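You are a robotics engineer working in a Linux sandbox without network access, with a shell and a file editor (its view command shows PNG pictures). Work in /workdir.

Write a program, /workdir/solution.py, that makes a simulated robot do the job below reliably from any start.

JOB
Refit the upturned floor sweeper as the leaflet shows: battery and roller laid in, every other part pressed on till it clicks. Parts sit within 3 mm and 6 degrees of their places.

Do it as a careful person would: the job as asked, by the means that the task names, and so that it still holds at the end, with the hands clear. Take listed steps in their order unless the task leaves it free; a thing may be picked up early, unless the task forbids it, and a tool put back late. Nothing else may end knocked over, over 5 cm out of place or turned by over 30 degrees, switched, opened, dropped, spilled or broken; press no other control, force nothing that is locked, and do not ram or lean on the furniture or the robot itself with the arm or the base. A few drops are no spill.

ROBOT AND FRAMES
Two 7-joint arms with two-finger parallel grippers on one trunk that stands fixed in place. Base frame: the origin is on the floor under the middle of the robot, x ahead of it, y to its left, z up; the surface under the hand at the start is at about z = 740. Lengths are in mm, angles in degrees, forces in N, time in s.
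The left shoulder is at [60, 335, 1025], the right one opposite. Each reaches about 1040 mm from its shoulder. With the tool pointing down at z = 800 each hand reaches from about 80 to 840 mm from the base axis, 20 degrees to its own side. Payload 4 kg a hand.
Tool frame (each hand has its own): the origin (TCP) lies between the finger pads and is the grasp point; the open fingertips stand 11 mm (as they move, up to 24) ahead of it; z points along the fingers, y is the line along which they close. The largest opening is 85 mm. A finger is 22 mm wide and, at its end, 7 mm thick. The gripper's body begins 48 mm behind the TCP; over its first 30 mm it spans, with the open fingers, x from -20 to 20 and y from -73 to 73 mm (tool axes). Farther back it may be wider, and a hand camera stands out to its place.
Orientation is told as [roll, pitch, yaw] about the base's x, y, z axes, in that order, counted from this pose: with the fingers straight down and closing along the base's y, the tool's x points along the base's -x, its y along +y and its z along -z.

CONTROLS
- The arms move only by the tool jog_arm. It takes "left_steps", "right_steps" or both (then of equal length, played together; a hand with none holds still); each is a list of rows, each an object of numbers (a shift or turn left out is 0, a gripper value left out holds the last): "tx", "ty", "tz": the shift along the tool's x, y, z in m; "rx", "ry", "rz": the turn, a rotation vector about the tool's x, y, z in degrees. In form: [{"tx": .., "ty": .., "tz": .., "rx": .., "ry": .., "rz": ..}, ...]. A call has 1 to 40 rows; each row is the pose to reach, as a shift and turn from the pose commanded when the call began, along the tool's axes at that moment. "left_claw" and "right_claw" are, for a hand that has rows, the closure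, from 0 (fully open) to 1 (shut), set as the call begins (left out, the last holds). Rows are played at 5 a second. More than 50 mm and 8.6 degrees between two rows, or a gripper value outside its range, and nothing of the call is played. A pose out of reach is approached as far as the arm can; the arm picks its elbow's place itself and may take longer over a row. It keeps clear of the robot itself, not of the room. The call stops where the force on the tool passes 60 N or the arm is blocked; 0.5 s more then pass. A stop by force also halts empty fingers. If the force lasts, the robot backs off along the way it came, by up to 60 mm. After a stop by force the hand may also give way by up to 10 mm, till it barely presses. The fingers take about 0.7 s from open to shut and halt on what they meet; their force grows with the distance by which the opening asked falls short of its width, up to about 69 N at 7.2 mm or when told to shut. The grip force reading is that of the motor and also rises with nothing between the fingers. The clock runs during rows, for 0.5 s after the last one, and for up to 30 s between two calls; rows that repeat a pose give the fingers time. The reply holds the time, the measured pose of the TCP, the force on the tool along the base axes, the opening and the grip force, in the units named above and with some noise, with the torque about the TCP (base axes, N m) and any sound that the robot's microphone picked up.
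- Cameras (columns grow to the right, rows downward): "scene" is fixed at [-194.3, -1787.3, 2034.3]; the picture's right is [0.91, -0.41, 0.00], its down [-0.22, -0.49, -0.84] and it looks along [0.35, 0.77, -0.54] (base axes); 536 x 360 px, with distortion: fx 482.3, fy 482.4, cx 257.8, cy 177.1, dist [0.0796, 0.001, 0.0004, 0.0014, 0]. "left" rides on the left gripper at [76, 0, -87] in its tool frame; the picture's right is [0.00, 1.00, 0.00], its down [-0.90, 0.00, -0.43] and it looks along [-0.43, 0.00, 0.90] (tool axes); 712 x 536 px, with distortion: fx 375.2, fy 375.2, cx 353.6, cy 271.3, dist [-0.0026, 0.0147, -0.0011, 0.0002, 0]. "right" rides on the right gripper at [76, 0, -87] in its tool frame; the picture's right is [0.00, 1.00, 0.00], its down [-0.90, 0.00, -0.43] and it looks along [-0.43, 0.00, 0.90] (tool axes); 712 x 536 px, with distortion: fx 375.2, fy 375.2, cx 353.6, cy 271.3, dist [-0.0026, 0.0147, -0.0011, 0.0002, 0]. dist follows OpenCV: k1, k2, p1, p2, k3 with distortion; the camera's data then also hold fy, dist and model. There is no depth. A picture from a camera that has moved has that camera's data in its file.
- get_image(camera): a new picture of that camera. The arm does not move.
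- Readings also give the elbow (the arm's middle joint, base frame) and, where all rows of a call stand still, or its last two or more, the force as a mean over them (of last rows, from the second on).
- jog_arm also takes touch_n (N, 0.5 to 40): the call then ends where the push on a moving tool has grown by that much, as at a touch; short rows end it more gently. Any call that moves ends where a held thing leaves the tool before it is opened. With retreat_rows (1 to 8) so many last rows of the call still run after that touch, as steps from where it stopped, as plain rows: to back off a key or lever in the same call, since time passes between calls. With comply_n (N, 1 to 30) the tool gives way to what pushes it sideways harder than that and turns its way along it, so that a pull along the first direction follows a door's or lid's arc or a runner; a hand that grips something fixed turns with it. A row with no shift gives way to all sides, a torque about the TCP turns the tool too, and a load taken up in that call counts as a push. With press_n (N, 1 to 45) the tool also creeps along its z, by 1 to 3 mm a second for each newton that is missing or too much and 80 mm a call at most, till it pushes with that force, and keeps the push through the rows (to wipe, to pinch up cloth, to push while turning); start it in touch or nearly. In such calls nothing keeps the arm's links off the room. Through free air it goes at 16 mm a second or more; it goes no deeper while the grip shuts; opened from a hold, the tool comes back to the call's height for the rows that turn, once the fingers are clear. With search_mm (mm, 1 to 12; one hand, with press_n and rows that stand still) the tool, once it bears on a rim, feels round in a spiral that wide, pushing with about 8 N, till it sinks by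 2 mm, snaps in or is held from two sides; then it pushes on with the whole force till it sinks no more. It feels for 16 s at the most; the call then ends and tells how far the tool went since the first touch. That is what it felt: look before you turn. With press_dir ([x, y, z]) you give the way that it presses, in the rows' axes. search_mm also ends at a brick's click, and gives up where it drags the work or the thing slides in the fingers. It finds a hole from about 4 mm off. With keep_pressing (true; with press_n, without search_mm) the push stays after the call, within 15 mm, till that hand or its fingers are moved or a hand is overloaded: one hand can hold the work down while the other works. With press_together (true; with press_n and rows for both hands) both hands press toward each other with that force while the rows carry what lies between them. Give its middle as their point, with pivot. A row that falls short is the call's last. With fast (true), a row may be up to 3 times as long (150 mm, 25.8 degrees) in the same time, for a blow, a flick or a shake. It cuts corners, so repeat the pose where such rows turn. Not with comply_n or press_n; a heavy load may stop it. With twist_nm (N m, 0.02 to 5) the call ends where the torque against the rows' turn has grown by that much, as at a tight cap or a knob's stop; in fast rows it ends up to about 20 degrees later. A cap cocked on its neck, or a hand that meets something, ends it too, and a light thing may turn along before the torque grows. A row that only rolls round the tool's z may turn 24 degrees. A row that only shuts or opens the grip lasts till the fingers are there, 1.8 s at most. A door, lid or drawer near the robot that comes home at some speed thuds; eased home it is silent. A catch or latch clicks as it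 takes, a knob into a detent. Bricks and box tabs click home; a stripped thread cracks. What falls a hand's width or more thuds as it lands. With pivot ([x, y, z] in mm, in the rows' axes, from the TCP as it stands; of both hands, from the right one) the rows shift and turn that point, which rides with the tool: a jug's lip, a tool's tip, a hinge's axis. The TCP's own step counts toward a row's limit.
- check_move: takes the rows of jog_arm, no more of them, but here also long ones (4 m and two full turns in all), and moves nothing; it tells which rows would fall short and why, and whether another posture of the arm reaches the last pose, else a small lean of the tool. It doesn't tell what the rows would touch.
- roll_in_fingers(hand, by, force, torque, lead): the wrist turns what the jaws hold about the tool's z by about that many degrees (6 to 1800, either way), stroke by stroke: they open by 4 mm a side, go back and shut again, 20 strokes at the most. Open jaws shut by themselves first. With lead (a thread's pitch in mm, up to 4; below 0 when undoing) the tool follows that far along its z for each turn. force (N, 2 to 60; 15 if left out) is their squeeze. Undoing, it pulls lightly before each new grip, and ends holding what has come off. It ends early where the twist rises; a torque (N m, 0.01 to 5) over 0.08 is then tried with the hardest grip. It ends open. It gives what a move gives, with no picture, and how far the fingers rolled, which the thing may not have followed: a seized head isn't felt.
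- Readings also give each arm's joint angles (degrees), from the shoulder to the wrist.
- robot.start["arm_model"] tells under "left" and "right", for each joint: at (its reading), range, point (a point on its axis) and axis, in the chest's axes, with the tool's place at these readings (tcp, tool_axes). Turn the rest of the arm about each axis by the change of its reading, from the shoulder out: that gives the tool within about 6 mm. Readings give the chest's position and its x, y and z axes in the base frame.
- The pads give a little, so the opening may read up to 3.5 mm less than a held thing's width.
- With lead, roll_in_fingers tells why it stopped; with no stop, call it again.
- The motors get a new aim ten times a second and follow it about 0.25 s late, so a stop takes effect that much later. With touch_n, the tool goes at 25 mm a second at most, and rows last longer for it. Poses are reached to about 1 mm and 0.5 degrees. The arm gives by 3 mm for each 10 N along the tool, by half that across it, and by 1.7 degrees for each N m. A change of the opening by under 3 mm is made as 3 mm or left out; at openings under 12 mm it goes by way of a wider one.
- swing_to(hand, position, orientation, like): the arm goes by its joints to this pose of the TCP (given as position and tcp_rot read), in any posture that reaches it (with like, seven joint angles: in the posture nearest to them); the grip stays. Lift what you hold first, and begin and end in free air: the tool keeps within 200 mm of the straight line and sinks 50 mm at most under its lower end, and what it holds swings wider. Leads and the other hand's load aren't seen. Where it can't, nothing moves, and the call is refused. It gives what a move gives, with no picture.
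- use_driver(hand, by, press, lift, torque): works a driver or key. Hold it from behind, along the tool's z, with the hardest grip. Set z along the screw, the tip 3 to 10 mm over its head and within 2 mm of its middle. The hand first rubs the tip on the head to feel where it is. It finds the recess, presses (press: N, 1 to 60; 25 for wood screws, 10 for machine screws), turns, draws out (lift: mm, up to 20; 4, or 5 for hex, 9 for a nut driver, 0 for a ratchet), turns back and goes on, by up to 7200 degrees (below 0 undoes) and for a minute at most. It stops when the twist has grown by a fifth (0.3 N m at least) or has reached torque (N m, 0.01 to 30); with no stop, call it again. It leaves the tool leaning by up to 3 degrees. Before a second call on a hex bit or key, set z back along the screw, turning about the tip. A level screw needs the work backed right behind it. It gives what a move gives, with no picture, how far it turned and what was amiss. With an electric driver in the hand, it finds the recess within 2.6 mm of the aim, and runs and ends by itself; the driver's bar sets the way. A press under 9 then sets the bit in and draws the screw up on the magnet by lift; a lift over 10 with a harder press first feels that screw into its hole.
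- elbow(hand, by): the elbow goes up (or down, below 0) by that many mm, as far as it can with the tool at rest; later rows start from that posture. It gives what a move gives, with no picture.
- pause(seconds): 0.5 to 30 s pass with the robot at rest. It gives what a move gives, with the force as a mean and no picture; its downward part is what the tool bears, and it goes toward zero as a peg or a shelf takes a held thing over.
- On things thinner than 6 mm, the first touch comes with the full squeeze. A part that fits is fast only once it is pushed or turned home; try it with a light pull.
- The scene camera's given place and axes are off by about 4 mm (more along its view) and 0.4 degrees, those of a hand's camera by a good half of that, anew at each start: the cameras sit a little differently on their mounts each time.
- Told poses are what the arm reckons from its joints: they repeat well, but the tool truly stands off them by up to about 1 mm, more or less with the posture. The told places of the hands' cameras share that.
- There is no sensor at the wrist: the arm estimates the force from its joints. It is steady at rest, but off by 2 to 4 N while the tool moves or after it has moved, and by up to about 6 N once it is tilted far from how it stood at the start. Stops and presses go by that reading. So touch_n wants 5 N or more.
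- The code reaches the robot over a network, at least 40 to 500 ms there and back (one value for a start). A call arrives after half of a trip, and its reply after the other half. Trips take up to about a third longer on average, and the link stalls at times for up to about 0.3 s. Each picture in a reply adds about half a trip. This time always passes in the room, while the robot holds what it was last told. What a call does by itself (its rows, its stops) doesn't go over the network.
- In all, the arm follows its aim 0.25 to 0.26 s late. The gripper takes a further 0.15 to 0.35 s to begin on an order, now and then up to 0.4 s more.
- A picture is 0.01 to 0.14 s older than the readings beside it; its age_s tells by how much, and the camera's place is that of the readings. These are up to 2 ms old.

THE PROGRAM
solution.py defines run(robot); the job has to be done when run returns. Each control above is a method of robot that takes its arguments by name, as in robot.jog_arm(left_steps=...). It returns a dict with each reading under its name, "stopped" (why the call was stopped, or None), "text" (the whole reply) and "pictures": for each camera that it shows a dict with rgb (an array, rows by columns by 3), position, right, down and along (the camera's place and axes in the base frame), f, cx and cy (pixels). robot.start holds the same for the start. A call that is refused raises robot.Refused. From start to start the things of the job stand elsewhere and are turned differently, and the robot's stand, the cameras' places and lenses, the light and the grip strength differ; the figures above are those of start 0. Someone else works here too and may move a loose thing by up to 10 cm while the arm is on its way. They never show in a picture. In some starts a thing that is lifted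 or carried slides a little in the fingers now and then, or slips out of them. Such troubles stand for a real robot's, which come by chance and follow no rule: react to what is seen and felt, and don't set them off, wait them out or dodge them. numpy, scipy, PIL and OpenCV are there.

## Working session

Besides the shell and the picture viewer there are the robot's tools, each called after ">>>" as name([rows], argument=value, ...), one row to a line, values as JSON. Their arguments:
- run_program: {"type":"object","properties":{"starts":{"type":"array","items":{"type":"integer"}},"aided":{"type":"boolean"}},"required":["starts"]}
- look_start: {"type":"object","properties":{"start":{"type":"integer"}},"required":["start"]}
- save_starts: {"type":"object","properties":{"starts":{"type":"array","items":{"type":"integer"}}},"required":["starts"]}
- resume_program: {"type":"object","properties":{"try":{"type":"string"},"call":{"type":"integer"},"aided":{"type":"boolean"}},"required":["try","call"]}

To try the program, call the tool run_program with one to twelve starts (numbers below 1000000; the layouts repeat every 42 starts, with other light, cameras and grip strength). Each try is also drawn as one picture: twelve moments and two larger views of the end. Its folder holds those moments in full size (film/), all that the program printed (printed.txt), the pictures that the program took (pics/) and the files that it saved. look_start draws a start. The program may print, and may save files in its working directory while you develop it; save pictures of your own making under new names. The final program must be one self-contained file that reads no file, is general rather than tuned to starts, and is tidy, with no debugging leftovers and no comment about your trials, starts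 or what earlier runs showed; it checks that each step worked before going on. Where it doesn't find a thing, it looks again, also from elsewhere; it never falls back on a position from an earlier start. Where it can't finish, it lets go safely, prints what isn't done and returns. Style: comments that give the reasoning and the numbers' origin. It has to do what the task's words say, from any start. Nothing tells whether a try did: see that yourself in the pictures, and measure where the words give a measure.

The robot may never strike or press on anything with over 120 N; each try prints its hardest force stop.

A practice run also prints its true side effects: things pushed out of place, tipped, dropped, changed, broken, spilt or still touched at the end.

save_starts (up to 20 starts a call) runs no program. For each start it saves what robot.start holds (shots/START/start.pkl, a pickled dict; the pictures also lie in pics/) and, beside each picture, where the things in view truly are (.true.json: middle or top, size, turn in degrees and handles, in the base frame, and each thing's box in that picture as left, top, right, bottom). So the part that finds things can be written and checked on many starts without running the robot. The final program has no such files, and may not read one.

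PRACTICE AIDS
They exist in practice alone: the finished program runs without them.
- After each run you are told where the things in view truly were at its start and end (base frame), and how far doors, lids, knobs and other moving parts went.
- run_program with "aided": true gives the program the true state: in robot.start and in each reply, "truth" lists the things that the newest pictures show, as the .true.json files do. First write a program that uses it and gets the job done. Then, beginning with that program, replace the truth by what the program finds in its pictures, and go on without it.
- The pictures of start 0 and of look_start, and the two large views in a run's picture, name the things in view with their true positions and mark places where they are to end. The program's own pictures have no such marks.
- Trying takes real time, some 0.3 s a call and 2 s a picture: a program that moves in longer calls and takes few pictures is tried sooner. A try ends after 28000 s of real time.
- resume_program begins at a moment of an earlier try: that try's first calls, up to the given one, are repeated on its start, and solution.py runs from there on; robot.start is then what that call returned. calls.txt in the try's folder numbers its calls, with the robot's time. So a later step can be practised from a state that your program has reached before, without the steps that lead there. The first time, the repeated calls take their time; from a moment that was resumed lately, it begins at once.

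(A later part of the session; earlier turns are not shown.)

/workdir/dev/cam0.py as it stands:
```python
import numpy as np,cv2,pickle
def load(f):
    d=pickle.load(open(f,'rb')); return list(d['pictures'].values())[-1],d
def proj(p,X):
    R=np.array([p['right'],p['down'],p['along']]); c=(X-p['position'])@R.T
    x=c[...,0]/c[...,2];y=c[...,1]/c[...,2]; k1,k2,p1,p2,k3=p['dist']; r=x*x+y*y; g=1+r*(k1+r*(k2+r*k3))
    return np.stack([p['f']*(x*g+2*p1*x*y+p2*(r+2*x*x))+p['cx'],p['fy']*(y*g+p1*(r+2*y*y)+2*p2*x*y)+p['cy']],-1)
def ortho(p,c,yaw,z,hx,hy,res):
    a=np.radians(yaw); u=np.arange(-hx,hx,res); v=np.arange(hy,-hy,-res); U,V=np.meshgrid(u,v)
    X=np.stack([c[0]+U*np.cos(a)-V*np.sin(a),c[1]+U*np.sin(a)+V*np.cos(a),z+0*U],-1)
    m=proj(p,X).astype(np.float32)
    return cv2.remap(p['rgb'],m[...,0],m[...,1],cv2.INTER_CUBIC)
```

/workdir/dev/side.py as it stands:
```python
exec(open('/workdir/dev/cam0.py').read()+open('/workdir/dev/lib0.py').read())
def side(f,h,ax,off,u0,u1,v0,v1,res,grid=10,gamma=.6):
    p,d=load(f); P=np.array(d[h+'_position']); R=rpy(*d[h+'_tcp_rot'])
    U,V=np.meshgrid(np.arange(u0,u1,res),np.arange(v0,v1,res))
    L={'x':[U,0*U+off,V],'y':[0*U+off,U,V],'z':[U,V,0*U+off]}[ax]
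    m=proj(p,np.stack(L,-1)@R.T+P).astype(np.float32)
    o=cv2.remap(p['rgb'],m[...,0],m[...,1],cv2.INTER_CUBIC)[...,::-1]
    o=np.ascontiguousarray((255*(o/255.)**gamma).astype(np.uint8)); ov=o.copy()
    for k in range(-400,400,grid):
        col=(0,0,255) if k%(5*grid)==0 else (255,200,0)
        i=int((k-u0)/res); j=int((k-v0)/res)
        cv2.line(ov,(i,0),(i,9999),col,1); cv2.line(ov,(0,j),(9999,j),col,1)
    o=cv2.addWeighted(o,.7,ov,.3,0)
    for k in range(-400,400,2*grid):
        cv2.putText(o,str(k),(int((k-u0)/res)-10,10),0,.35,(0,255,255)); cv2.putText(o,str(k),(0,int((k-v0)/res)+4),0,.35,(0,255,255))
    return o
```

View /workdir/tmp/a.png

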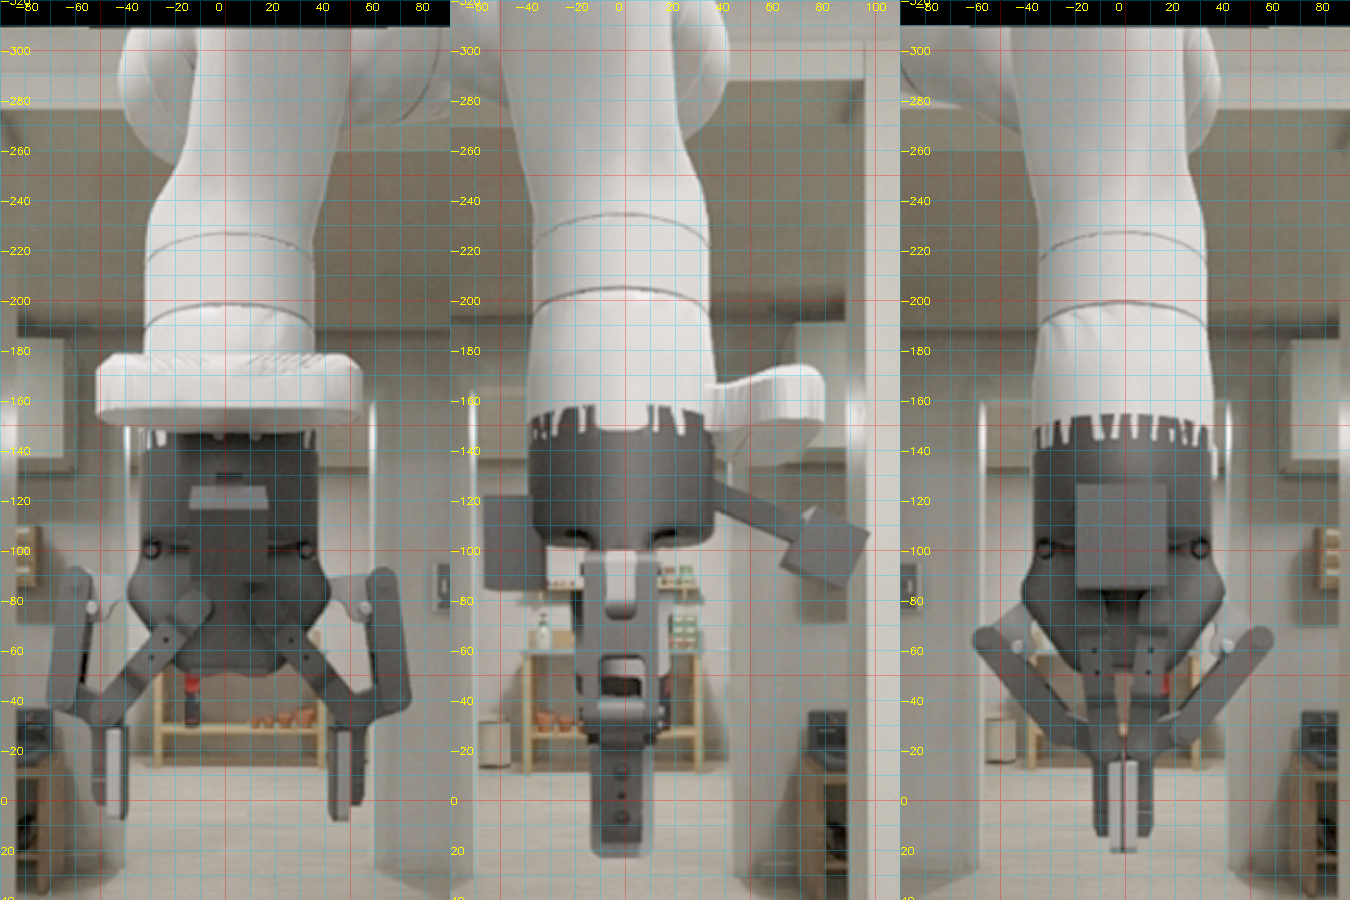

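```bash
cd /workdir; mkdir -p src; cat > src/p1_geom.py <<'E'
# ----------------------------------------------------------------------------
# Geometry. Lengths are in mm, angles in degrees, poses are 4 x 4 matrices.
# ----------------------------------------------------------------------------
X, Y, Z = np.eye(3)
DOWN = np.diag([-1.0, 1.0, -1.0, 1.0])  # the tool at roll = pitch = yaw = 0


def unit(v):
    v = np.asarray(v, float)
    return v / np.maximum(np.linalg.norm(v, axis=-1, keepdims=True), 1e-12)


def pose(position=(0, 0, 0), rotation=np.eye(3)):
    T = np.eye(4)
    T[:3, :3], T[:3, 3] = rotation, position
    return T


def shift(x=0.0, y=0.0, z=0.0):
    return pose((x, y, z))


def turn(axis, degrees):
    return pose(rotation=cv2.Rodrigues(unit(axis) * np.radians(degrees))[0])


def inv(T):
    return pose(-T[:3, :3].T @ T[:3, 3], T[:3, :3].T)


def apply(T, points):
    return points @ T[:3, :3].T + T[:3, 3]


def nudged(T, step):
    """T moved by step[:3] and turned about its own origin by step[3:] (radians)."""
    return pose(T[:3, 3] + step[:3], cv2.Rodrigues(np.array(step[3:], float))[0] @ T[:3, :3])


def offset(A, B):
    """The step that takes A to B, in the form that nudged() takes."""
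    return np.r_[B[:3, 3] - A[:3, 3], Rotation.from_matrix(B[:3, :3] @ A[:3, :3].T).as_rotvec()]


def apart(A, B):
    """Distance and angle between two poses."""
    step = offset(A, B)
    return np.linalg.norm(step[:3]), np.degrees(np.linalg.norm(step[3:]))


def angle(a, b):
    return np.degrees(np.arccos(np.clip(unit(a) @ unit(b), -1, 1)))


def heading(v):
    return np.degrees(np.arctan2(v[1], v[0]))


def wrap(degrees):
    return (degrees + 180) % 360 - 180


def swing(a, b):
    """The shortest turn that takes direction a to direction b."""
    axis = np.cross(a, b)
    if np.linalg.norm(axis) < 1e-9:
        axis = np.cross(a, X if abs(unit(a)[0]) < 0.9 else Y)
    return turn(axis, angle(a, b))


def box(x, y, z, chamfer=0.0):
    """Corners of a box. x and y are half sizes or ranges; the chamfer is at its foot."""
    (x0, x1), (y0, y1) = ((-v, v) if np.isscalar(v) else v for v in (x, y))
    levels = ((z[0], chamfer), (z[0] + chamfer, 0), (z[1], 0))
    return np.array([(a, b, h) for h, c in levels for a in (x0 + c, x1 - c) for b in (y0 + c, y1 - c)])


def lathe(profile, sides=32):
    """Corners of a body turned about z from (radius, height) pairs."""
    a = np.arange(sides) * 2 * np.pi / sides
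    return np.array([(r * np.cos(t), r * np.sin(t), h) for r, h in profile for t in a])


def circle(x, y, radius):
    return lathe([(radius, 0)], int(np.clip(2.5 * radius, 16, 180))) + (x, y, 0)


def rectangle(x, y, half_x, half_y):
    return np.array([(x + a * half_x, y + b * half_y, 0) for a, b in ((-1, -1), (1, -1), (1, 1), (-1, 1))])


def along_edge(a, b, spacing):
    n = max(1, round(np.linalg.norm(b - a) / spacing))
    return a + (b - a) * ((np.arange(n) + 0.5) / n)[:, None], (b - a) / n


class Solid:
    """A union of convex pieces, each given by its corners."""

    def __init__(self, pieces):
        self.hulls = [ConvexHull(corners) for corners in pieces]
        planes = [np.unique(h.equations.round(5), axis=0) for h in self.hulls]
        self.first = np.cumsum([0] + [len(p) for p in planes[:-1]])
        self.normals, self.offsets = np.vstack(planes)[:, :3], np.vstack(planes)[:, 3]
        self.corners = np.vstack([h.points[h.vertices] for h in self.hulls])
        self.middle = (self.corners.min(0) + self.corners.max(0)) / 2
        self.radius = np.linalg.norm(self.corners - self.middle, axis=1).max()

    def piece_distances(self, points):
        return np.maximum.reduceat(points @ self.normals.T + self.offsets, self.first, axis=1)

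    def distance(self, points):
        """Signed distance; off a corner it errs on the near side."""
        return self.piece_distances(points).min(1)

    def hides(self, points, eye, grow=-0.2):
        """Which of the points' sight lines to the eye pass through the solid."""
        near = points @ self.normals.T + (self.offsets - grow)
        far = self.normals @ eye + (self.offsets - grow)
        cut = near / np.where(near == far, 1e-9, near - far)
        enter = np.where(near > 0, np.where(far > 0, 2.0, cut), 0.0)
        leave = np.where((near <= 0) & (far > 0), cut, 1.0)
        return (np.maximum.reduceat(enter, self.first, axis=1)
                < np.minimum.reduceat(leave, self.first, axis=1)).any(1)


class Model(Solid):
    """A solid with coloured pieces and the edges that a camera can see on it.

    Lines are closed outlines drawn on a face that looks along +z (or along `facing`).
    """

    def __init__(self, pieces, lines=(), facing=Z, spacing=3.0, edges=True):
        super().__init__([corners for _, corners in pieces])
        samples, patches = [], []
        generator = np.random.default_rng(0)
        for index, ((colour, _), hull) in enumerate(zip(pieces, self.hulls)):
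            normals = hull.equations[:, :3]
            for face, corners in enumerate(hull.simplices):
                for k, other in enumerate(hull.neighbors[face]):
                    if edges and other > face and normals[face] @ normals[other] < 0.9999:
                        points, step = along_edge(*hull.points[np.delete(corners, k)], spacing)
                        samples += [(p, step, normals[face], normals[other], index) for p in points]
            triangles = hull.points[hull.simplices]
            area = np.linalg.norm(np.cross(*(triangles[:, 1:] - triangles[:, :1]).swapaxes(0, 1)), axis=1) / 2
            for face in generator.choice(len(area), int(area.sum() / spacing ** 2 / 2) + 1, p=area / area.sum()):
                patches.append((generator.dirichlet([1, 1, 1]) @ triangles[face], normals[face], colour))
        for line in lines:
            for a, b in zip(line, np.roll(line, -1, 0)):
                points, step = along_edge(a, b, spacing)
                samples += [(p, step, facing, facing, -1) for p in points]
        points, steps, side_a, side_b, owner = map(np.array, zip(*samples))
        # A bend of over 50 degrees shows as a line; a gentler one only as an outline.
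        sharp = (np.einsum("ij,ij->i", side_a, side_b) < 0.64) | (owner < 0)
        # Where two pieces join flush there is no edge: beside it both faces run on.
        depth = self.piece_distances(points)
        depth[np.arange(len(points)), owner] = 9.0
        out = unit(side_a + side_b)
        joint = self.distance(points + 0.3 * out) < 0.25
        beside = np.minimum(self.distance(points + 0.6 * side_a - 0.2 * side_b),
                            self.distance(points + 0.6 * side_b - 0.2 * side_a))
        bare = np.maximum(self.distance(points + 0.6 * side_a + 0.2 * side_b),
                          self.distance(points + 0.6 * side_b + 0.2 * side_a))
        flush = (beside < 0) & (self.distance(points + 0.6 * out) > 0.1) & joint | (bare < 0)
        keep = (owner < 0) | ~((depth.min(1) < -0.1) | flush | (beside < 0) & (self.distance(points + out) > 0.2))
        self.points, self.steps, self.sharp = points[keep], steps[keep], sharp[keep]
        self.side_a, self.side_b = side_a[keep], side_b[keep]
        points, normals, colours = map(np.array, zip(*patches))
        keep = self.distance(points + 0.3 * normals) > 0.1
        self.patches, self.patch_normals, self.patch_colours = points[keep], normals[keep], colours[keep]

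    def seen_edges(self, eye):
        """Indices of the edge samples that show from the eye (in the model's frame)."""
        sight = eye - self.points
        a, b = (np.einsum("ij,ij->i", side, sight) > 0 for side in (self.side_a, self.side_b))
        index = np.flatnonzero((a != b) | (a & self.sharp))
        return index[~self.hides(self.points[index], eye)]

    def seen_patches(self, eye):
        sight = unit(eye - self.patches)
        index = np.flatnonzero(np.einsum("ij,ij->i", self.patch_normals, sight) > 0.3)
        return index[~self.hides(self.patches[index], eye)]
E
python3 - <<'E'
exec(open('/workdir/dev/side.py').read())
D='/workdir/runs/009_start24/'
ims=[side(D+'u00.pkl','left','x',19,-50,50,0,65,.2,5),side(D+'u03.pkl','left','x',14,-90,90,-10,40,.2,5),side(D+'u06.pkl','left','x',0,-30,70,0,65,.2,5),side(D+'u08.pkl','left','z',26,-40,60,-40,40,.2,5),side(D+'u09.pkl','right','x',-25,-50,50,0,65,.2,5),side(D+'u12.pkl','right','x',-28,-90,90,0,50,.2,5)]
W=1400
def row(l):
    H=max(i.shape[0] for i in l); r=np.hstack([np.pad(i,((0,H-i.shape[0]),(0,0),(0,0))) for i in l]); return np.pad(r,((0,0),(0,W-r.shape[1]),(0,0)))
cv2.imwrite('/workdir/tmp/a.png',np.vstack([row(ims[:2]),row(ims[2:4]),row(ims[4:])]))
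E
```

```text
(no output)
```

View /workdir/tmp/a.png

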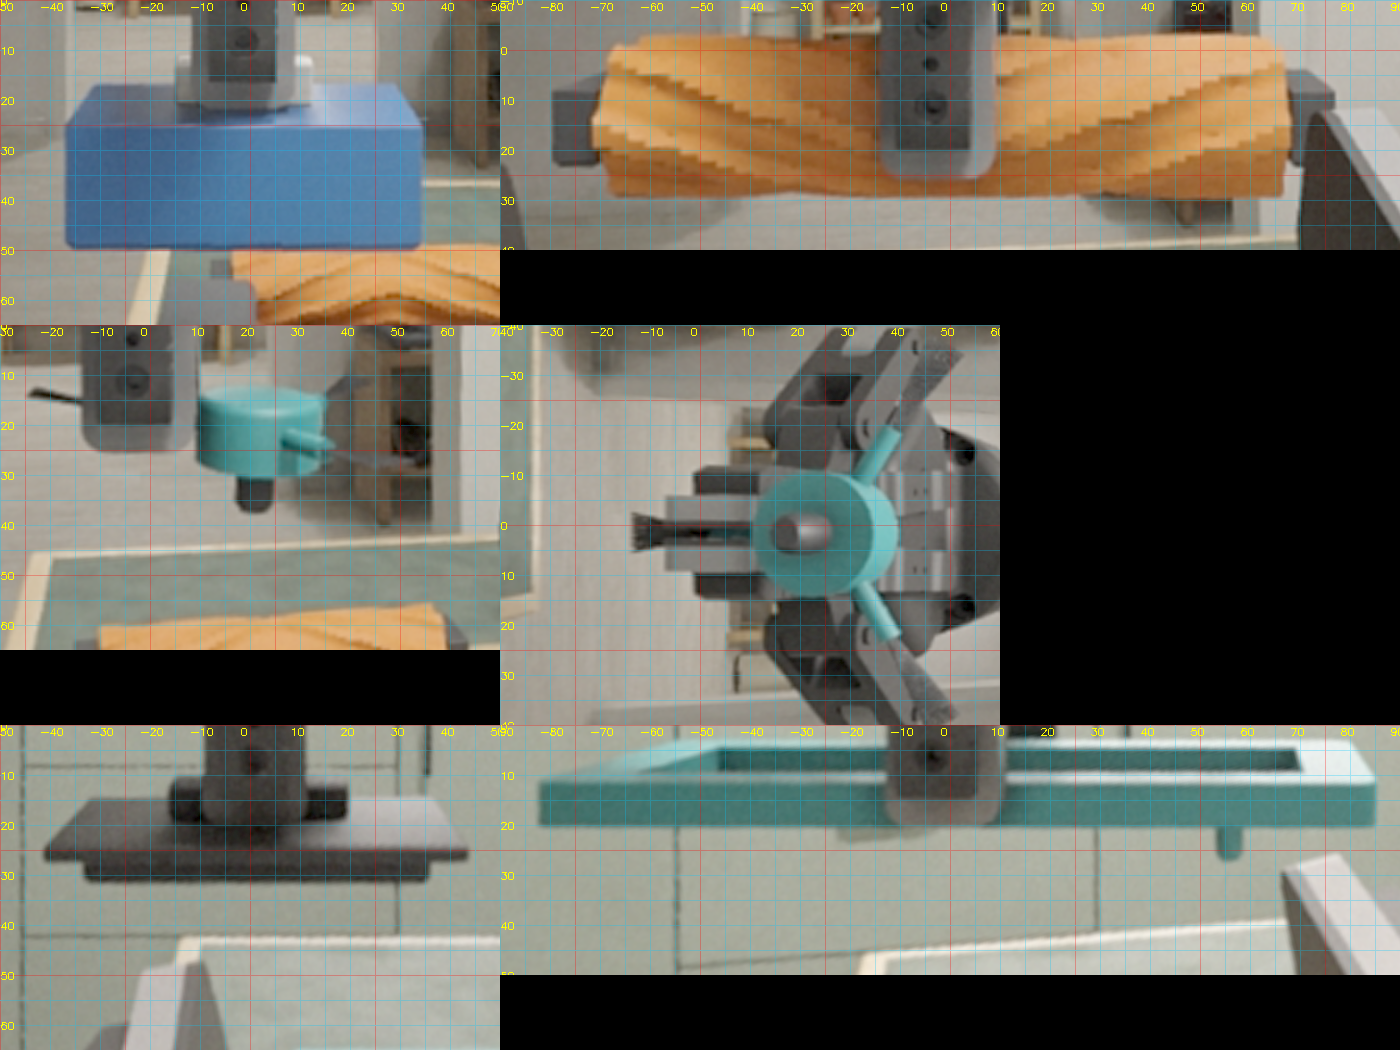

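```bash
cd /workdir; python3 - <<'E'
s=open('src/p1_geom.py').read()
a=s.index("        # Where two pieces join flush"); b=s.index("        self.points, self.steps, self.sharp")
s=s[:a]+'''        # No edge shows where it is buried in another piece or where a face runs on flush past it.
        buried, flush = True, False
        for a, b in ((side_a, side_b), (side_b, side_a)):
            onward = unit(b - a * np.einsum("ij,ij->i", a, b)[:, None])
            buried &= self.distance(points - 0.3 * onward + 0.3 * a) < 0
            flush |= ((self.distance(points + 0.6 * onward - 0.1 * a) < 0)
                      & (self.distance(points + 0.6 * onward + 0.1 * a) > 0) & sharp)
        keep = (owner < 0) | ~(buried | flush)
'''+s[b:]
open('src/p1_geom.py','w').write(s)
E
cat > src/p0_head.py <<'E'
import itertools
from dataclasses import dataclass, field

import cv2
import numpy as np
from scipy.spatial import ConvexHull
from scipy.spatial.transform import Rotation


E
cat > src/p2_models.py <<'E'


# ----------------------------------------------------------------------------
# The things of the job, as measured in close pictures from several sides.
# ----------------------------------------------------------------------------
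def rounded_slab(x, half_y, z, radius):
    """Corners of a slab that spans the range x, with its upright edges rounded."""
    arc = np.radians(np.arange(0, 91, 30))
    return np.array([(end + sx * radius * (np.cos(a) - 1), sy * (half_y + radius * (np.sin(a) - 1)), h)
                     for end, sx in zip(x, (-1, 1)) for sy in (-1, 1) for a in arc for h in z])


def stem(radius, length, tip=1.5):
    return lathe([(radius, 0), (radius, tip - length), (radius - 1.2, -length)], 16)


HALF_TURN = [np.eye(4), turn(Z, 180)]
ALONG_X = turn(Y, 90)

BATTERY = Model([("blue", box(36, 19, (0, 26), 1.2)), ("white", box(15, 4, (26, 36)))])
COVER = Model([("dark", box(36, 19, (-6, 0), 1.2)), ("dark", box(43, 25, (0, 3))), ("dark", box(18, 6, (3, 13)))])
ROLLER = Model([("orange", apply(ALONG_X, lathe([(16.2, -69), (16.2, 69)], 24))),
                ("dark", box((69, 79), 14, (-7, 7))), ("dark", box((-79, -69), 14, (-7, 7)))])
GUARD = Model([("teal", apply(T, corners)) for T in HALF_TURN for corners in (
    box(69, (18.5, 28.5), (0, 9)),
    np.vstack([rounded_slab((75, 85), 28.5, (0, 9), 4), box((69, 75), 28.5, (0, 9))]),
    stem(3, 7) + (55, 25, 0))])
DRIVE = Model([("grey", box(21, 43, (0, 32), 2.0)),
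               ("dark", apply(shift(z=32) @ ALONG_X, lathe([(28.5, -10), (28.5, 10)]))),
               ("white", apply(shift(z=32) @ ALONG_X, lathe([(19, -10.4), (19, 10.4)])))])
CASTOR = Model([("dark", lathe([(17, 0), (17, 12)])),
                ("white", lathe([(13 * np.cos(a), 11 + 13 * np.sin(a)) for a in np.radians([4.4, 20, 37, 54, 71, 88])], 20)),
                ("steel", stem(4, 14))], spacing=2.0)
BRUSH = Model([("teal", lathe([(13, 0), (13, 12.6)])), ("dark", stem(4, 10))]
              + [(colour, apply(turn(Z, 90 + k * 120) @ shift(z=5.6) @ turn(Y, 82), lathe(profile, 12)))
                 for k in range(3)
                 for colour, profile in (("teal", [(2, 11), (2, 25.5)]), ("bristle", [(1.2, 25.5), (2.5, 45)]))], spacing=2.0)

# The sweeper's frame lies in the middle of its upturned floor, with y toward the castor.
SWEEPER_RADIUS, SWEEPER_HEIGHT = 150.0, 70.0
TROUGH = np.array([(sx * x, -13 + sx * y, 0) for sx in (1, -1)
                   for x, y in ((70.5, -20), (70.5, -14.5), (79.5, -14.5), (79.5, 14.5), (70.5, 14.5), (70.5, 20))])
SWEEPER = Model(
    [("white", lathe([(SWEEPER_RADIUS, 0), (SWEEPER_RADIUS, -SWEEPER_HEIGHT)], 48))],
    [circle(0, 0, SWEEPER_RADIUS), circle(0, 121, 4.5), rectangle(0, 60, 36.5, 19.5), TROUGH,
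     rectangle(0, -92, 52, 27.5), circle(55, 12, 3.5), circle(-55, -38, 3.5)]
    + [line for s in (-1, 1) for line in (
        rectangle(113 * s, 0, 21.5, 43.5), rectangle(42 * s, 120, 9, 6), rectangle(122 * s, 66, 4, 7),
        circle(90 * s, 88, 11), circle(90 * s, 88, 7.5), circle(90 * s, 88, 4.5),
        circle(60 * s, 45, 3), circle(122 * s, -59, 3), circle(85 * s, -100, 3))],
    spacing=4.0, edges=False)
BOARD = Model([("wood", rounded_slab((-100, 100), 145, (-18, 0), 10))], spacing=8.0)


# ----------------------------------------------------------------------------
# The hand, in the tool's frame, measured with the other hand's camera.
# ----------------------------------------------------------------------------
OPENING = 85.0


def fingertip(width):
    """How far the fingertips stand ahead of the TCP.

    The fingers swing on 57.5 mm links, which gives the stated 11 mm (open) to 24 mm (shut).
    """
    return np.sqrt(57.5 ** 2 - (width / 2 - 5.5) ** 2) - 33.0


def finger_pieces(width):
    w, tip = width / 2, fingertip(width)
    knuckle = np.array([(58 + 6 * w / 42.5, -64 - 23 * w / 42.5)])  # the outer link's upper end

    def link(half_x, ends, thick):
        return np.array([(x, y + dy, z + dz) for x in (-half_x, half_x) for y, z in ends
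                         for dy in (-thick, thick) for dz in (-thick, thick)])

    one = [box(11, (w, w + 7), (tip - 38, tip)),
           box(8, (w + 7, w + 13), (tip - 38, tip - 6)),
           link(14, [(w + 7, tip - 45), (w + 23, tip - 50)], 7),
           link(14, [(w + 23, tip - 50), knuckle[0]], 7),
           link(19, [(w + 8, tip - 47), (13, -80)], 6)]
    return [corners * (1, side, 1) for side in (1, -1) for corners in one]


HAND_PIECES = [np.vstack([box(20, 22, (-100, -48)), box(20, 42, (-100, -80))]),  # palm
               lathe([(39, -100), (39, -240)], 12),                              # gripper body and wrist
               box((-57, -33), 19, (-125, -82)),                                 # box on its back
               np.vstack([box((62, 97), 15, (-118, -84)), box((35, 40), 8, (-130, -115))]),  # hand camera
               box((35, 80), 48, (-176, -134)),                                  # the wrist's own camera
               lathe([(52, -240), (52, -355)], 12)]
E
cat > src/p3_vision.py <<'E'


# ----------------------------------------------------------------------------
# Pictures, and fitting a model's edges to them.
# ----------------------------------------------------------------------------
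class Camera:
    """What is learnt about one camera: its error on the mount and its colour cast."""

    def __init__(self):
        self.error = np.eye(4)
        self.gain = np.ones(3, np.float32)


class View:
    """One picture, with the pose of the hand that took it and what blocks its sight."""

    def __init__(self, picture, camera, tool, width):
        axes = np.array([picture["right"], picture["down"], picture["along"]]).T
        self.told = pose(picture["position"], Rotation.from_matrix(axes).as_matrix())
        self.camera, self.tool = camera, tool
        self.focal = np.array([picture["f"], picture.get("fy", picture["f"])])
        self.centre = np.array([picture["cx"], picture["cy"]])
        self.lens = np.array(picture.get("dist", np.zeros(5)), float)
        self.fingers = Solid(finger_pieces(width) + HAND_PIECES[:1])
        self.rgb = picture["rgb"].astype(np.float32) / 255
        self.size = np.array(self.rgb.shape[1::-1])
        # Brightness and two colour differences; these are weak but survive shadows.
        mix = np.float32([[0.33, 0.34, 0.33], [1.1, -1.1, 0], [0.45, 0.45, -0.9]])
        image = cv2.transform(cv2.GaussianBlur(self.rgb, (0, 0), 0.8), mix)
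        self.slopes = np.dstack([cv2.Sobel(image, cv2.CV_32F, *d, scale=0.125) for d in ((1, 0), (0, 1))])
        self.brightness = cv2.GaussianBlur(image[..., 0], (0, 0), 2.0) + 0.1
        # Most of a picture is plain, so the median slope measures the grain.
        self.grain = float(np.median(np.linalg.norm(self.slopes[::3, ::3, :3], axis=2)))

    @property
    def frame(self):
        return self.told @ self.camera.error

    def project(self, points):
        """Pixels of points given in the camera's frame."""
        x, y = (points[:, :2] / np.maximum(points[:, 2:], 1.0)).clip(-1.5, 1.5).T
        k1, k2, p1, p2, k3 = self.lens
        r = x * x + y * y
        bulge = 1 + r * (k1 + r * (k2 + r * k3))
        return np.c_[x * bulge + 2 * p1 * x * y + p2 * (r + 2 * x * x),
                     y * bulge + 2 * p2 * x * y + p1 * (r + 2 * y * y)] * self.focal + self.centre

    def pixels(self, points):
        return self.project(apply(inv(self.frame), points))

    def sees(self, points, blockers=()):
        """Which points lie in the picture with no finger or other thing before them."""
        pixels, eye = self.pixels(points), self.frame[:3, 3]
        seen = ((pixels > 4) & (pixels < self.size - 5)).all(1) & ((points - eye) @ self.frame[:3, 2] > 20)
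        for solid, T, grow in [(self.fingers, self.tool, 1.5)] + [(*b, 0.5) for b in blockers]:
            back = inv(T)
            seen[seen] = ~solid.hides(apply(back, points[seen]), apply(back, eye), grow)
        return seen


def sample(image, pixels):
    grid = pixels.reshape(len(pixels), -1, 2).astype(np.float32)
    values = cv2.remap(image, grid, None, cv2.INTER_LINEAR, borderMode=cv2.BORDER_REPLICATE)
    return values.reshape(pixels.shape[:-1] + image.shape[2:])


class Outline:
    """The edge samples of a model that one view shows, and where the picture has them."""

    def __init__(self, model, T, view, blockers):
        index = model.seen_edges(apply(inv(T), view.frame[:3, 3]))
        index = index[view.sees(apply(T, model.points[index]), blockers)]
        self.view, self.index = view, index
        self.points, self.steps = model.points[index], model.steps[index]

    def match(self, T, reach):
        """Look across each sample, up to `reach` pixels, for an edge that runs its way."""
        view = self.view
        local = inv(view.frame) @ T
        middle = view.project(apply(local, self.points))
        along = view.project(apply(local, self.points + self.steps)) - middle
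        self.length = np.minimum(np.linalg.norm(along, axis=1), 8.0)
        along = unit(along)
        self.across = along[:, ::-1] * (1, -1)
        stride = 0.5 if reach < 4 else 1.0
        offsets = np.arange(-np.ceil(reach) - stride, np.ceil(reach) + 1.5 * stride, stride)
        line = middle[:, None] + offsets[:, None] * self.across[:, None]
        slopes = sum(sample(view.slopes, line + k * 0.3 * (self.length[:, None] * along)[:, None])
                     for k in (-1, 0, 1)) / 3
        over, lengthwise = (np.linalg.norm(slopes[..., :3] * d[:, None, :1] + slopes[..., 3:] * d[:, None, 1:], axis=2)
                            for d in (self.across, along))
        contrast = (over - lengthwise - 1.2 * view.grain).clip(0)[:, 1:-1] / sample(view.brightness, line)[:, 1:-1]
        peak = (over[:, 1:-1] > over[:, :-2]) & (over[:, 1:-1] >= over[:, 2:])
        strength = peak * contrast / (contrast + 0.012)
        best = (strength * np.exp(-(offsets[1:-1] / reach) ** 2)).argmax(1)
        rows = np.arange(len(best))
        before, at, after = (over[rows, best + k] for k in range(3))
        self.gap = offsets[best + 1] + stride * (0.5 * (before - after) / (before - 2 * at + after - 1e-9)).clip(-1, 1)
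        self.strength = strength[rows, best]
        self.found = middle + self.gap[:, None] * self.across

    def equations(self, T, scale):
        """Residuals, their weights, and their slopes by the model's and the camera's pose."""
        frame = self.view.frame
        world = apply(T, self.points)
        local = apply(inv(frame), world)
        residual = np.einsum("ij,ij->i", self.found - self.view.project(local), self.across)
        slope = np.c_[self.across, -np.einsum("ij,ij->i", self.across, local[:, :2] / local[:, 2:])]
        slope *= self.view.focal[0] / local[:, 2:]
        in_world = slope @ frame[:3, :3].T
        # Neighbouring samples err alike: 25 px of edge count as one measurement good to 0.4 px.
        weight = self.strength ** 2 * self.length / 25 / 0.4 ** 2 / (1 + (residual / scale) ** 2) ** 2
        return (residual, weight, np.c_[in_world, np.cross(world - T[:3, 3], in_world)],
                -np.c_[slope, np.cross(local, slope)])


def outlines(model, T, views, blockers):
    return [o for o in (Outline(model, T, view, blockers) for view in views) if len(o.index) > 3]


def stiffness(*sigmas):
    """A prior's weights from its spreads in x, y, z (mm) and about them (degrees)."""
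    return np.diag(1 / (np.array(sigmas, float) * np.r_[1, 1, 1, np.radians([1, 1, 1])]) ** 2)


FREE = stiffness(30, 30, 30, 30, 30, 30)
ROUGH, FINE = (9, 7, 5, 4, 3, 2.5, 2), (3, 2.5, 2, 2)  # search reaches in px, round by round


def fit(model, T, views, prior=FREE, anchor=None, reaches=ROUGH, blockers=()):
    """Move the model from T onto the views' edges; the prior holds it to the anchor pose."""
    anchor = T if anchor is None else anchor
    for count, reach in enumerate(reaches):
        if count % 2 == 0:
            seen = outlines(model, T, views, blockers)
        for outline in seen:
            outline.match(T, reach)
        for _ in range(2):
            H, g = prior.copy(), prior @ offset(T, anchor)
            for outline in seen:
                residual, weight, J, _ = outline.equations(T, 0.6 * reach)
                H += J.T @ (J * weight[:, None])
                g += J.T @ (residual * weight)
            T = nudged(T, np.linalg.solve(H, g))
    return T


def edge_support(model, T, views, blockers=()):
    """The share of the visible edge length that the pictures confirm, and that length in px."""
    confirmed = total = 0.0
    for outline in outlines(model, T, views, blockers):
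        outline.match(T, 2.5)
        confirmed += outline.length @ (outline.strength * np.exp(-0.5 * (outline.gap / 1.1) ** 2))
        total += outline.length.sum()
    return confirmed / (total + 20), total


def calibrate(model, T, views, prior, blockers=()):
    """Fit a model's pose and the cameras' errors on their mounts together."""
    cameras = list(dict.fromkeys(view.camera for view in views))
    mount = stiffness(2.5, 2.5, 2.5, 0.3, 0.3, 0.3)  # the stated size of these errors
    anchor = T
    for reach in ROUGH + FINE:
        seen = outlines(model, T, views, blockers)
        for outline in seen:
            outline.match(T, reach)
        for _ in range(2):
            H = block_diag(prior, *[mount] * len(cameras))
            g = H @ np.concatenate([offset(T, anchor)] + [offset(c.error, np.eye(4)) for c in cameras])
            for outline in seen:
                residual, weight, by_model, by_camera = outline.equations(T, 0.6 * reach)
                J = np.hstack([by_model] + [by_camera * (c is outline.view.camera) for c in cameras])
                H += J.T @ (J * weight[:, None])
                g += J.T @ (residual * weight)
            steps = np.linalg.solve(H, g).reshape(-1, 6)
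            T = nudged(T, steps[0])
            for camera, step in zip(cameras, steps[1:]):
                camera.error = camera.error @ nudged(np.eye(4), step)
    return T
E
sed -i 's/^from scipy.spatial import ConvexHull/from scipy.linalg import block_diag\nfrom scipy.spatial import ConvexHull/' src/p0_head.py
cat > dev/tools.py <<'E'
import glob,pickle,time,sys,json
for _f in sorted(glob.glob('/workdir/src/p*.py')): exec(compile(open(_f).read(),_f,'exec'))
np.set_printoptions(precision=2,suppress=True,linewidth=160)
def tool_of(d,h): return pose(d[h+'_position'],Rotation.from_euler('xyz',d[h+'_tcp_rot'],degrees=True).as_matrix())@DOWN
def loadview(f,cams,h=None):
    d=pickle.load(open(f,'rb')); h=h or list(d['pictures'])[-1]; p=d['pictures'][h]
    if h+'_position' in d: T=tool_of(d,h); w=d[h+'_width']
    else:
        C=np.array([[0,1,0],[-0.903,0,-0.43],[-0.43,0,0.903]]); R=Rotation.from_matrix(np.array([p['right'],p['down'],p['along']]).T@C).as_matrix()
        T=pose(p['position']-R@[76,0,-87],R); w=85
    v=View(p,cams.setdefault(h,Camera()),T,w); v.d=d; return v
def desc(T): return f"{T[:3,3]} rpy {Rotation.from_matrix(T[:3,:3]).as_euler('xyz',degrees=True)}"
def overlay(model,T,v,blockers=(),size=420,gamma=.7,pad=1.1,match=True):
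    c=v.pixels(apply(T,model.middle[None]))[0]; dist=np.linalg.norm(apply(T,model.middle)-v.frame[:3,3])
    r=model.radius*pad*v.focal[0]/dist+6; k=size/2/r
    A=np.array([[k,0,size/2-k*c[0]],[0,k,size/2-k*c[1]]])
    im=cv2.warpAffine((255*v.rgb[...,::-1]**gamma).astype(np.uint8),A,(size,size),flags=cv2.INTER_CUBIC)
    for o in outlines(model,T,[v],blockers):
        o.match(T,2.5); px=v.pixels(apply(T,o.points))*k+A[:,2]
        for p,s,g in zip(px,o.strength,o.gap):
            col=(0,255,0) if s>.4 and abs(g)<.7 else (0,220,255) if s>.4 and abs(g)<1.5 else (0,0,255)
            cv2.circle(im,tuple(int(x) for x in p*16),16,col,-1,cv2.LINE_AA,4)
    return im
def grid(ims,cols,out='/workdir/tmp/a.png'):
    ims=list(ims)
    while len(ims)%cols: ims.append(ims[0]*0)
    cv2.imwrite(out,np.vstack([np.hstack(ims[i:i+cols]) for i in range(0,len(ims),cols)]))
E
cat > dev/t1.py <<'E'
exec(open('/workdir/dev/tools.py').read())
cams={}
V=[loadview(f'/workdir/runs/005_start1/b{i}.pkl',cams) for i in range(1,7)]
T=shift(499,-4,810)@turn(Z,100)
t=time.time(); T=calibrate(SWEEPER,T,V,stiffness(30,30,5,.3,.3,10)); print(time.time()-t,desc(T),desc(cams['left'].error),edge_support(SWEEPER,T,V),[v.grain for v in V])
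for v in V: print(desc(fit(SWEEPER,T,[v])))
grid([overlay(SWEEPER,T,v,size=700,pad=.9) for v in V[::3]],2)
# triangulate per-line offsets
P=[];Rz=[]
for o in outlines(SWEEPER,T,V,()):
    o.match(T,2.5); r,w,J,_=o.equations(T,1.5)
    n=unit(np.cross(o.steps,Z))@T[:3,:3].T; s=(J[:,:3]*n).sum(1)
    P.append(np.c_[o.points,unit(np.cross(o.steps,Z)),r/s,w*s*s])
P=np.vstack(P)
def rep(name,m):
    m=m&(P[:,7]>0); A=np.c_[P[m,3:5],np.ones(m.sum())]; w=np.sqrt(P[m,7]); x=np.linalg.lstsq(A*w[:,None],P[m,6]*w,rcond=None)[0]; print(name,m.sum(),'dx dy grow',x)
rep('rim',np.hypot(P[:,0],P[:,1])>149)
def near(x,y,a,b): return (abs(P[:,0]-x)<a)&(abs(P[:,1]-y)<b)
rep('castor',near(0,121,6,6));rep('batt',near(0,60,38,21));rep('trough',near(0,-13,71,20.5));rep('seat',near(0,-13,81,15)&(abs(P[:,0])>71));rep('label',near(0,-92,54,29))
for s in(-1,1):
    rep('well',near(113*s,0,23,45));rep('gold',near(42*s,120,10,7));rep('black',near(122*s,66,5,8))
    d=np.hypot(P[:,0]-90*s,P[:,1]-88)
    for r in(11,7.5,4.5): rep(f'ring{r}',abs(d-r)<.5)
    for x,y in((60,45),(122,-59),(85,-100)): rep(f'screw{x}',near(x*s,y,4,4))
    rep('peg',near(55*s,-13+25*s,4,4))
E
python3 dev/t1.py
```

```text
0.2800753116607666 [499.15  -3.79 809.01] rpy [  0.    -0.04 100.53] [ 1.13  1.18 -2.14] rpy [ 0.13  0.16 -0.02] (np.float64(0.736645953382517), np.float64(21252.25719072335)) [0.0023757293820381165, 0.002361191203817725, 0.0023726103827357292, 0.0023954410571604967, 0.0023877164348959923, 0.002449639607220888]
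[499.04  -3.9  809.12] rpy [ -0.18  -0.04 100.51]
[499.82  -3.68 809.08] rpy [  0.9   -0.   100.59]
[499.48  -3.53 809.  ] rpy [  0.38  -0.03 100.4 ]
[499.82  -3.78 809.02] rpy [  0.38  -0.03 100.65]
[499.19  -3.85 809.04] rpy [  0.04  -0.03 100.53]
[499.09  -3.79 809.1 ] rpy [ -0.05  -0.03 100.53]
rim 428 dx dy grow [ 0.02 -0.06 -0.17]
castor 59 dx dy grow [-0.01 -0.01  0.05]
batt 294 dx dy grow [0.03 0.07 0.12]
trough 425 dx dy grow [-0.02 -0.76  0.08]
seat 117 dx dy grow [-0.   -0.64  0.06]
label 351 dx dy grow [ 0.02 -0.09 -0.16]
well 208 dx dy grow [0.1  0.15 0.17]
gold 52 dx dy grow [-0.04  0.15  0.04]
black 29 dx dy grow [ 0.    0.19 -0.01]
ring11 73 dx dy grow [0.01 0.16 0.03]
ring7.5 50 dx dy grow [0.01 0.17 0.  ]
ring4.5 48 dx dy grow [0.12 0.12 0.05]
screw60 80 dx dy grow [-0.    0.15 -0.  ]
screw122 20 dx dy grow [-0.64 -0.91 -0.27]
screw85 48 dx dy grow [-0.08 -0.09  0.01]
peg 80 dx dy grow [ 0.03 -0.3  -0.03]
well 319 dx dy grow [-0.02  0.14  0.14]
gold 49 dx dy grow [0.02 0.13 0.01]
black 45 dx dy grow [0.06 0.16 0.  ]
ring11 108 dx dy grow [0.06 0.16 0.03]
ring7.5 72 dx dy grow [0.06 0.16 0.03]
ring4.5 64 dx dy grow [-0.06  0.06  0.07]
screw60 96 dx dy grow [ 0.09  0.2  -0.04]
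screw122 64 dx dy grow [ 0.24 -0.8  -0.11]
screw85 80 dx dy grow [ 0.15 -0.01 -0.02]
peg 96 dx dy grow [ 0.01 -1.33 -0.25]
```

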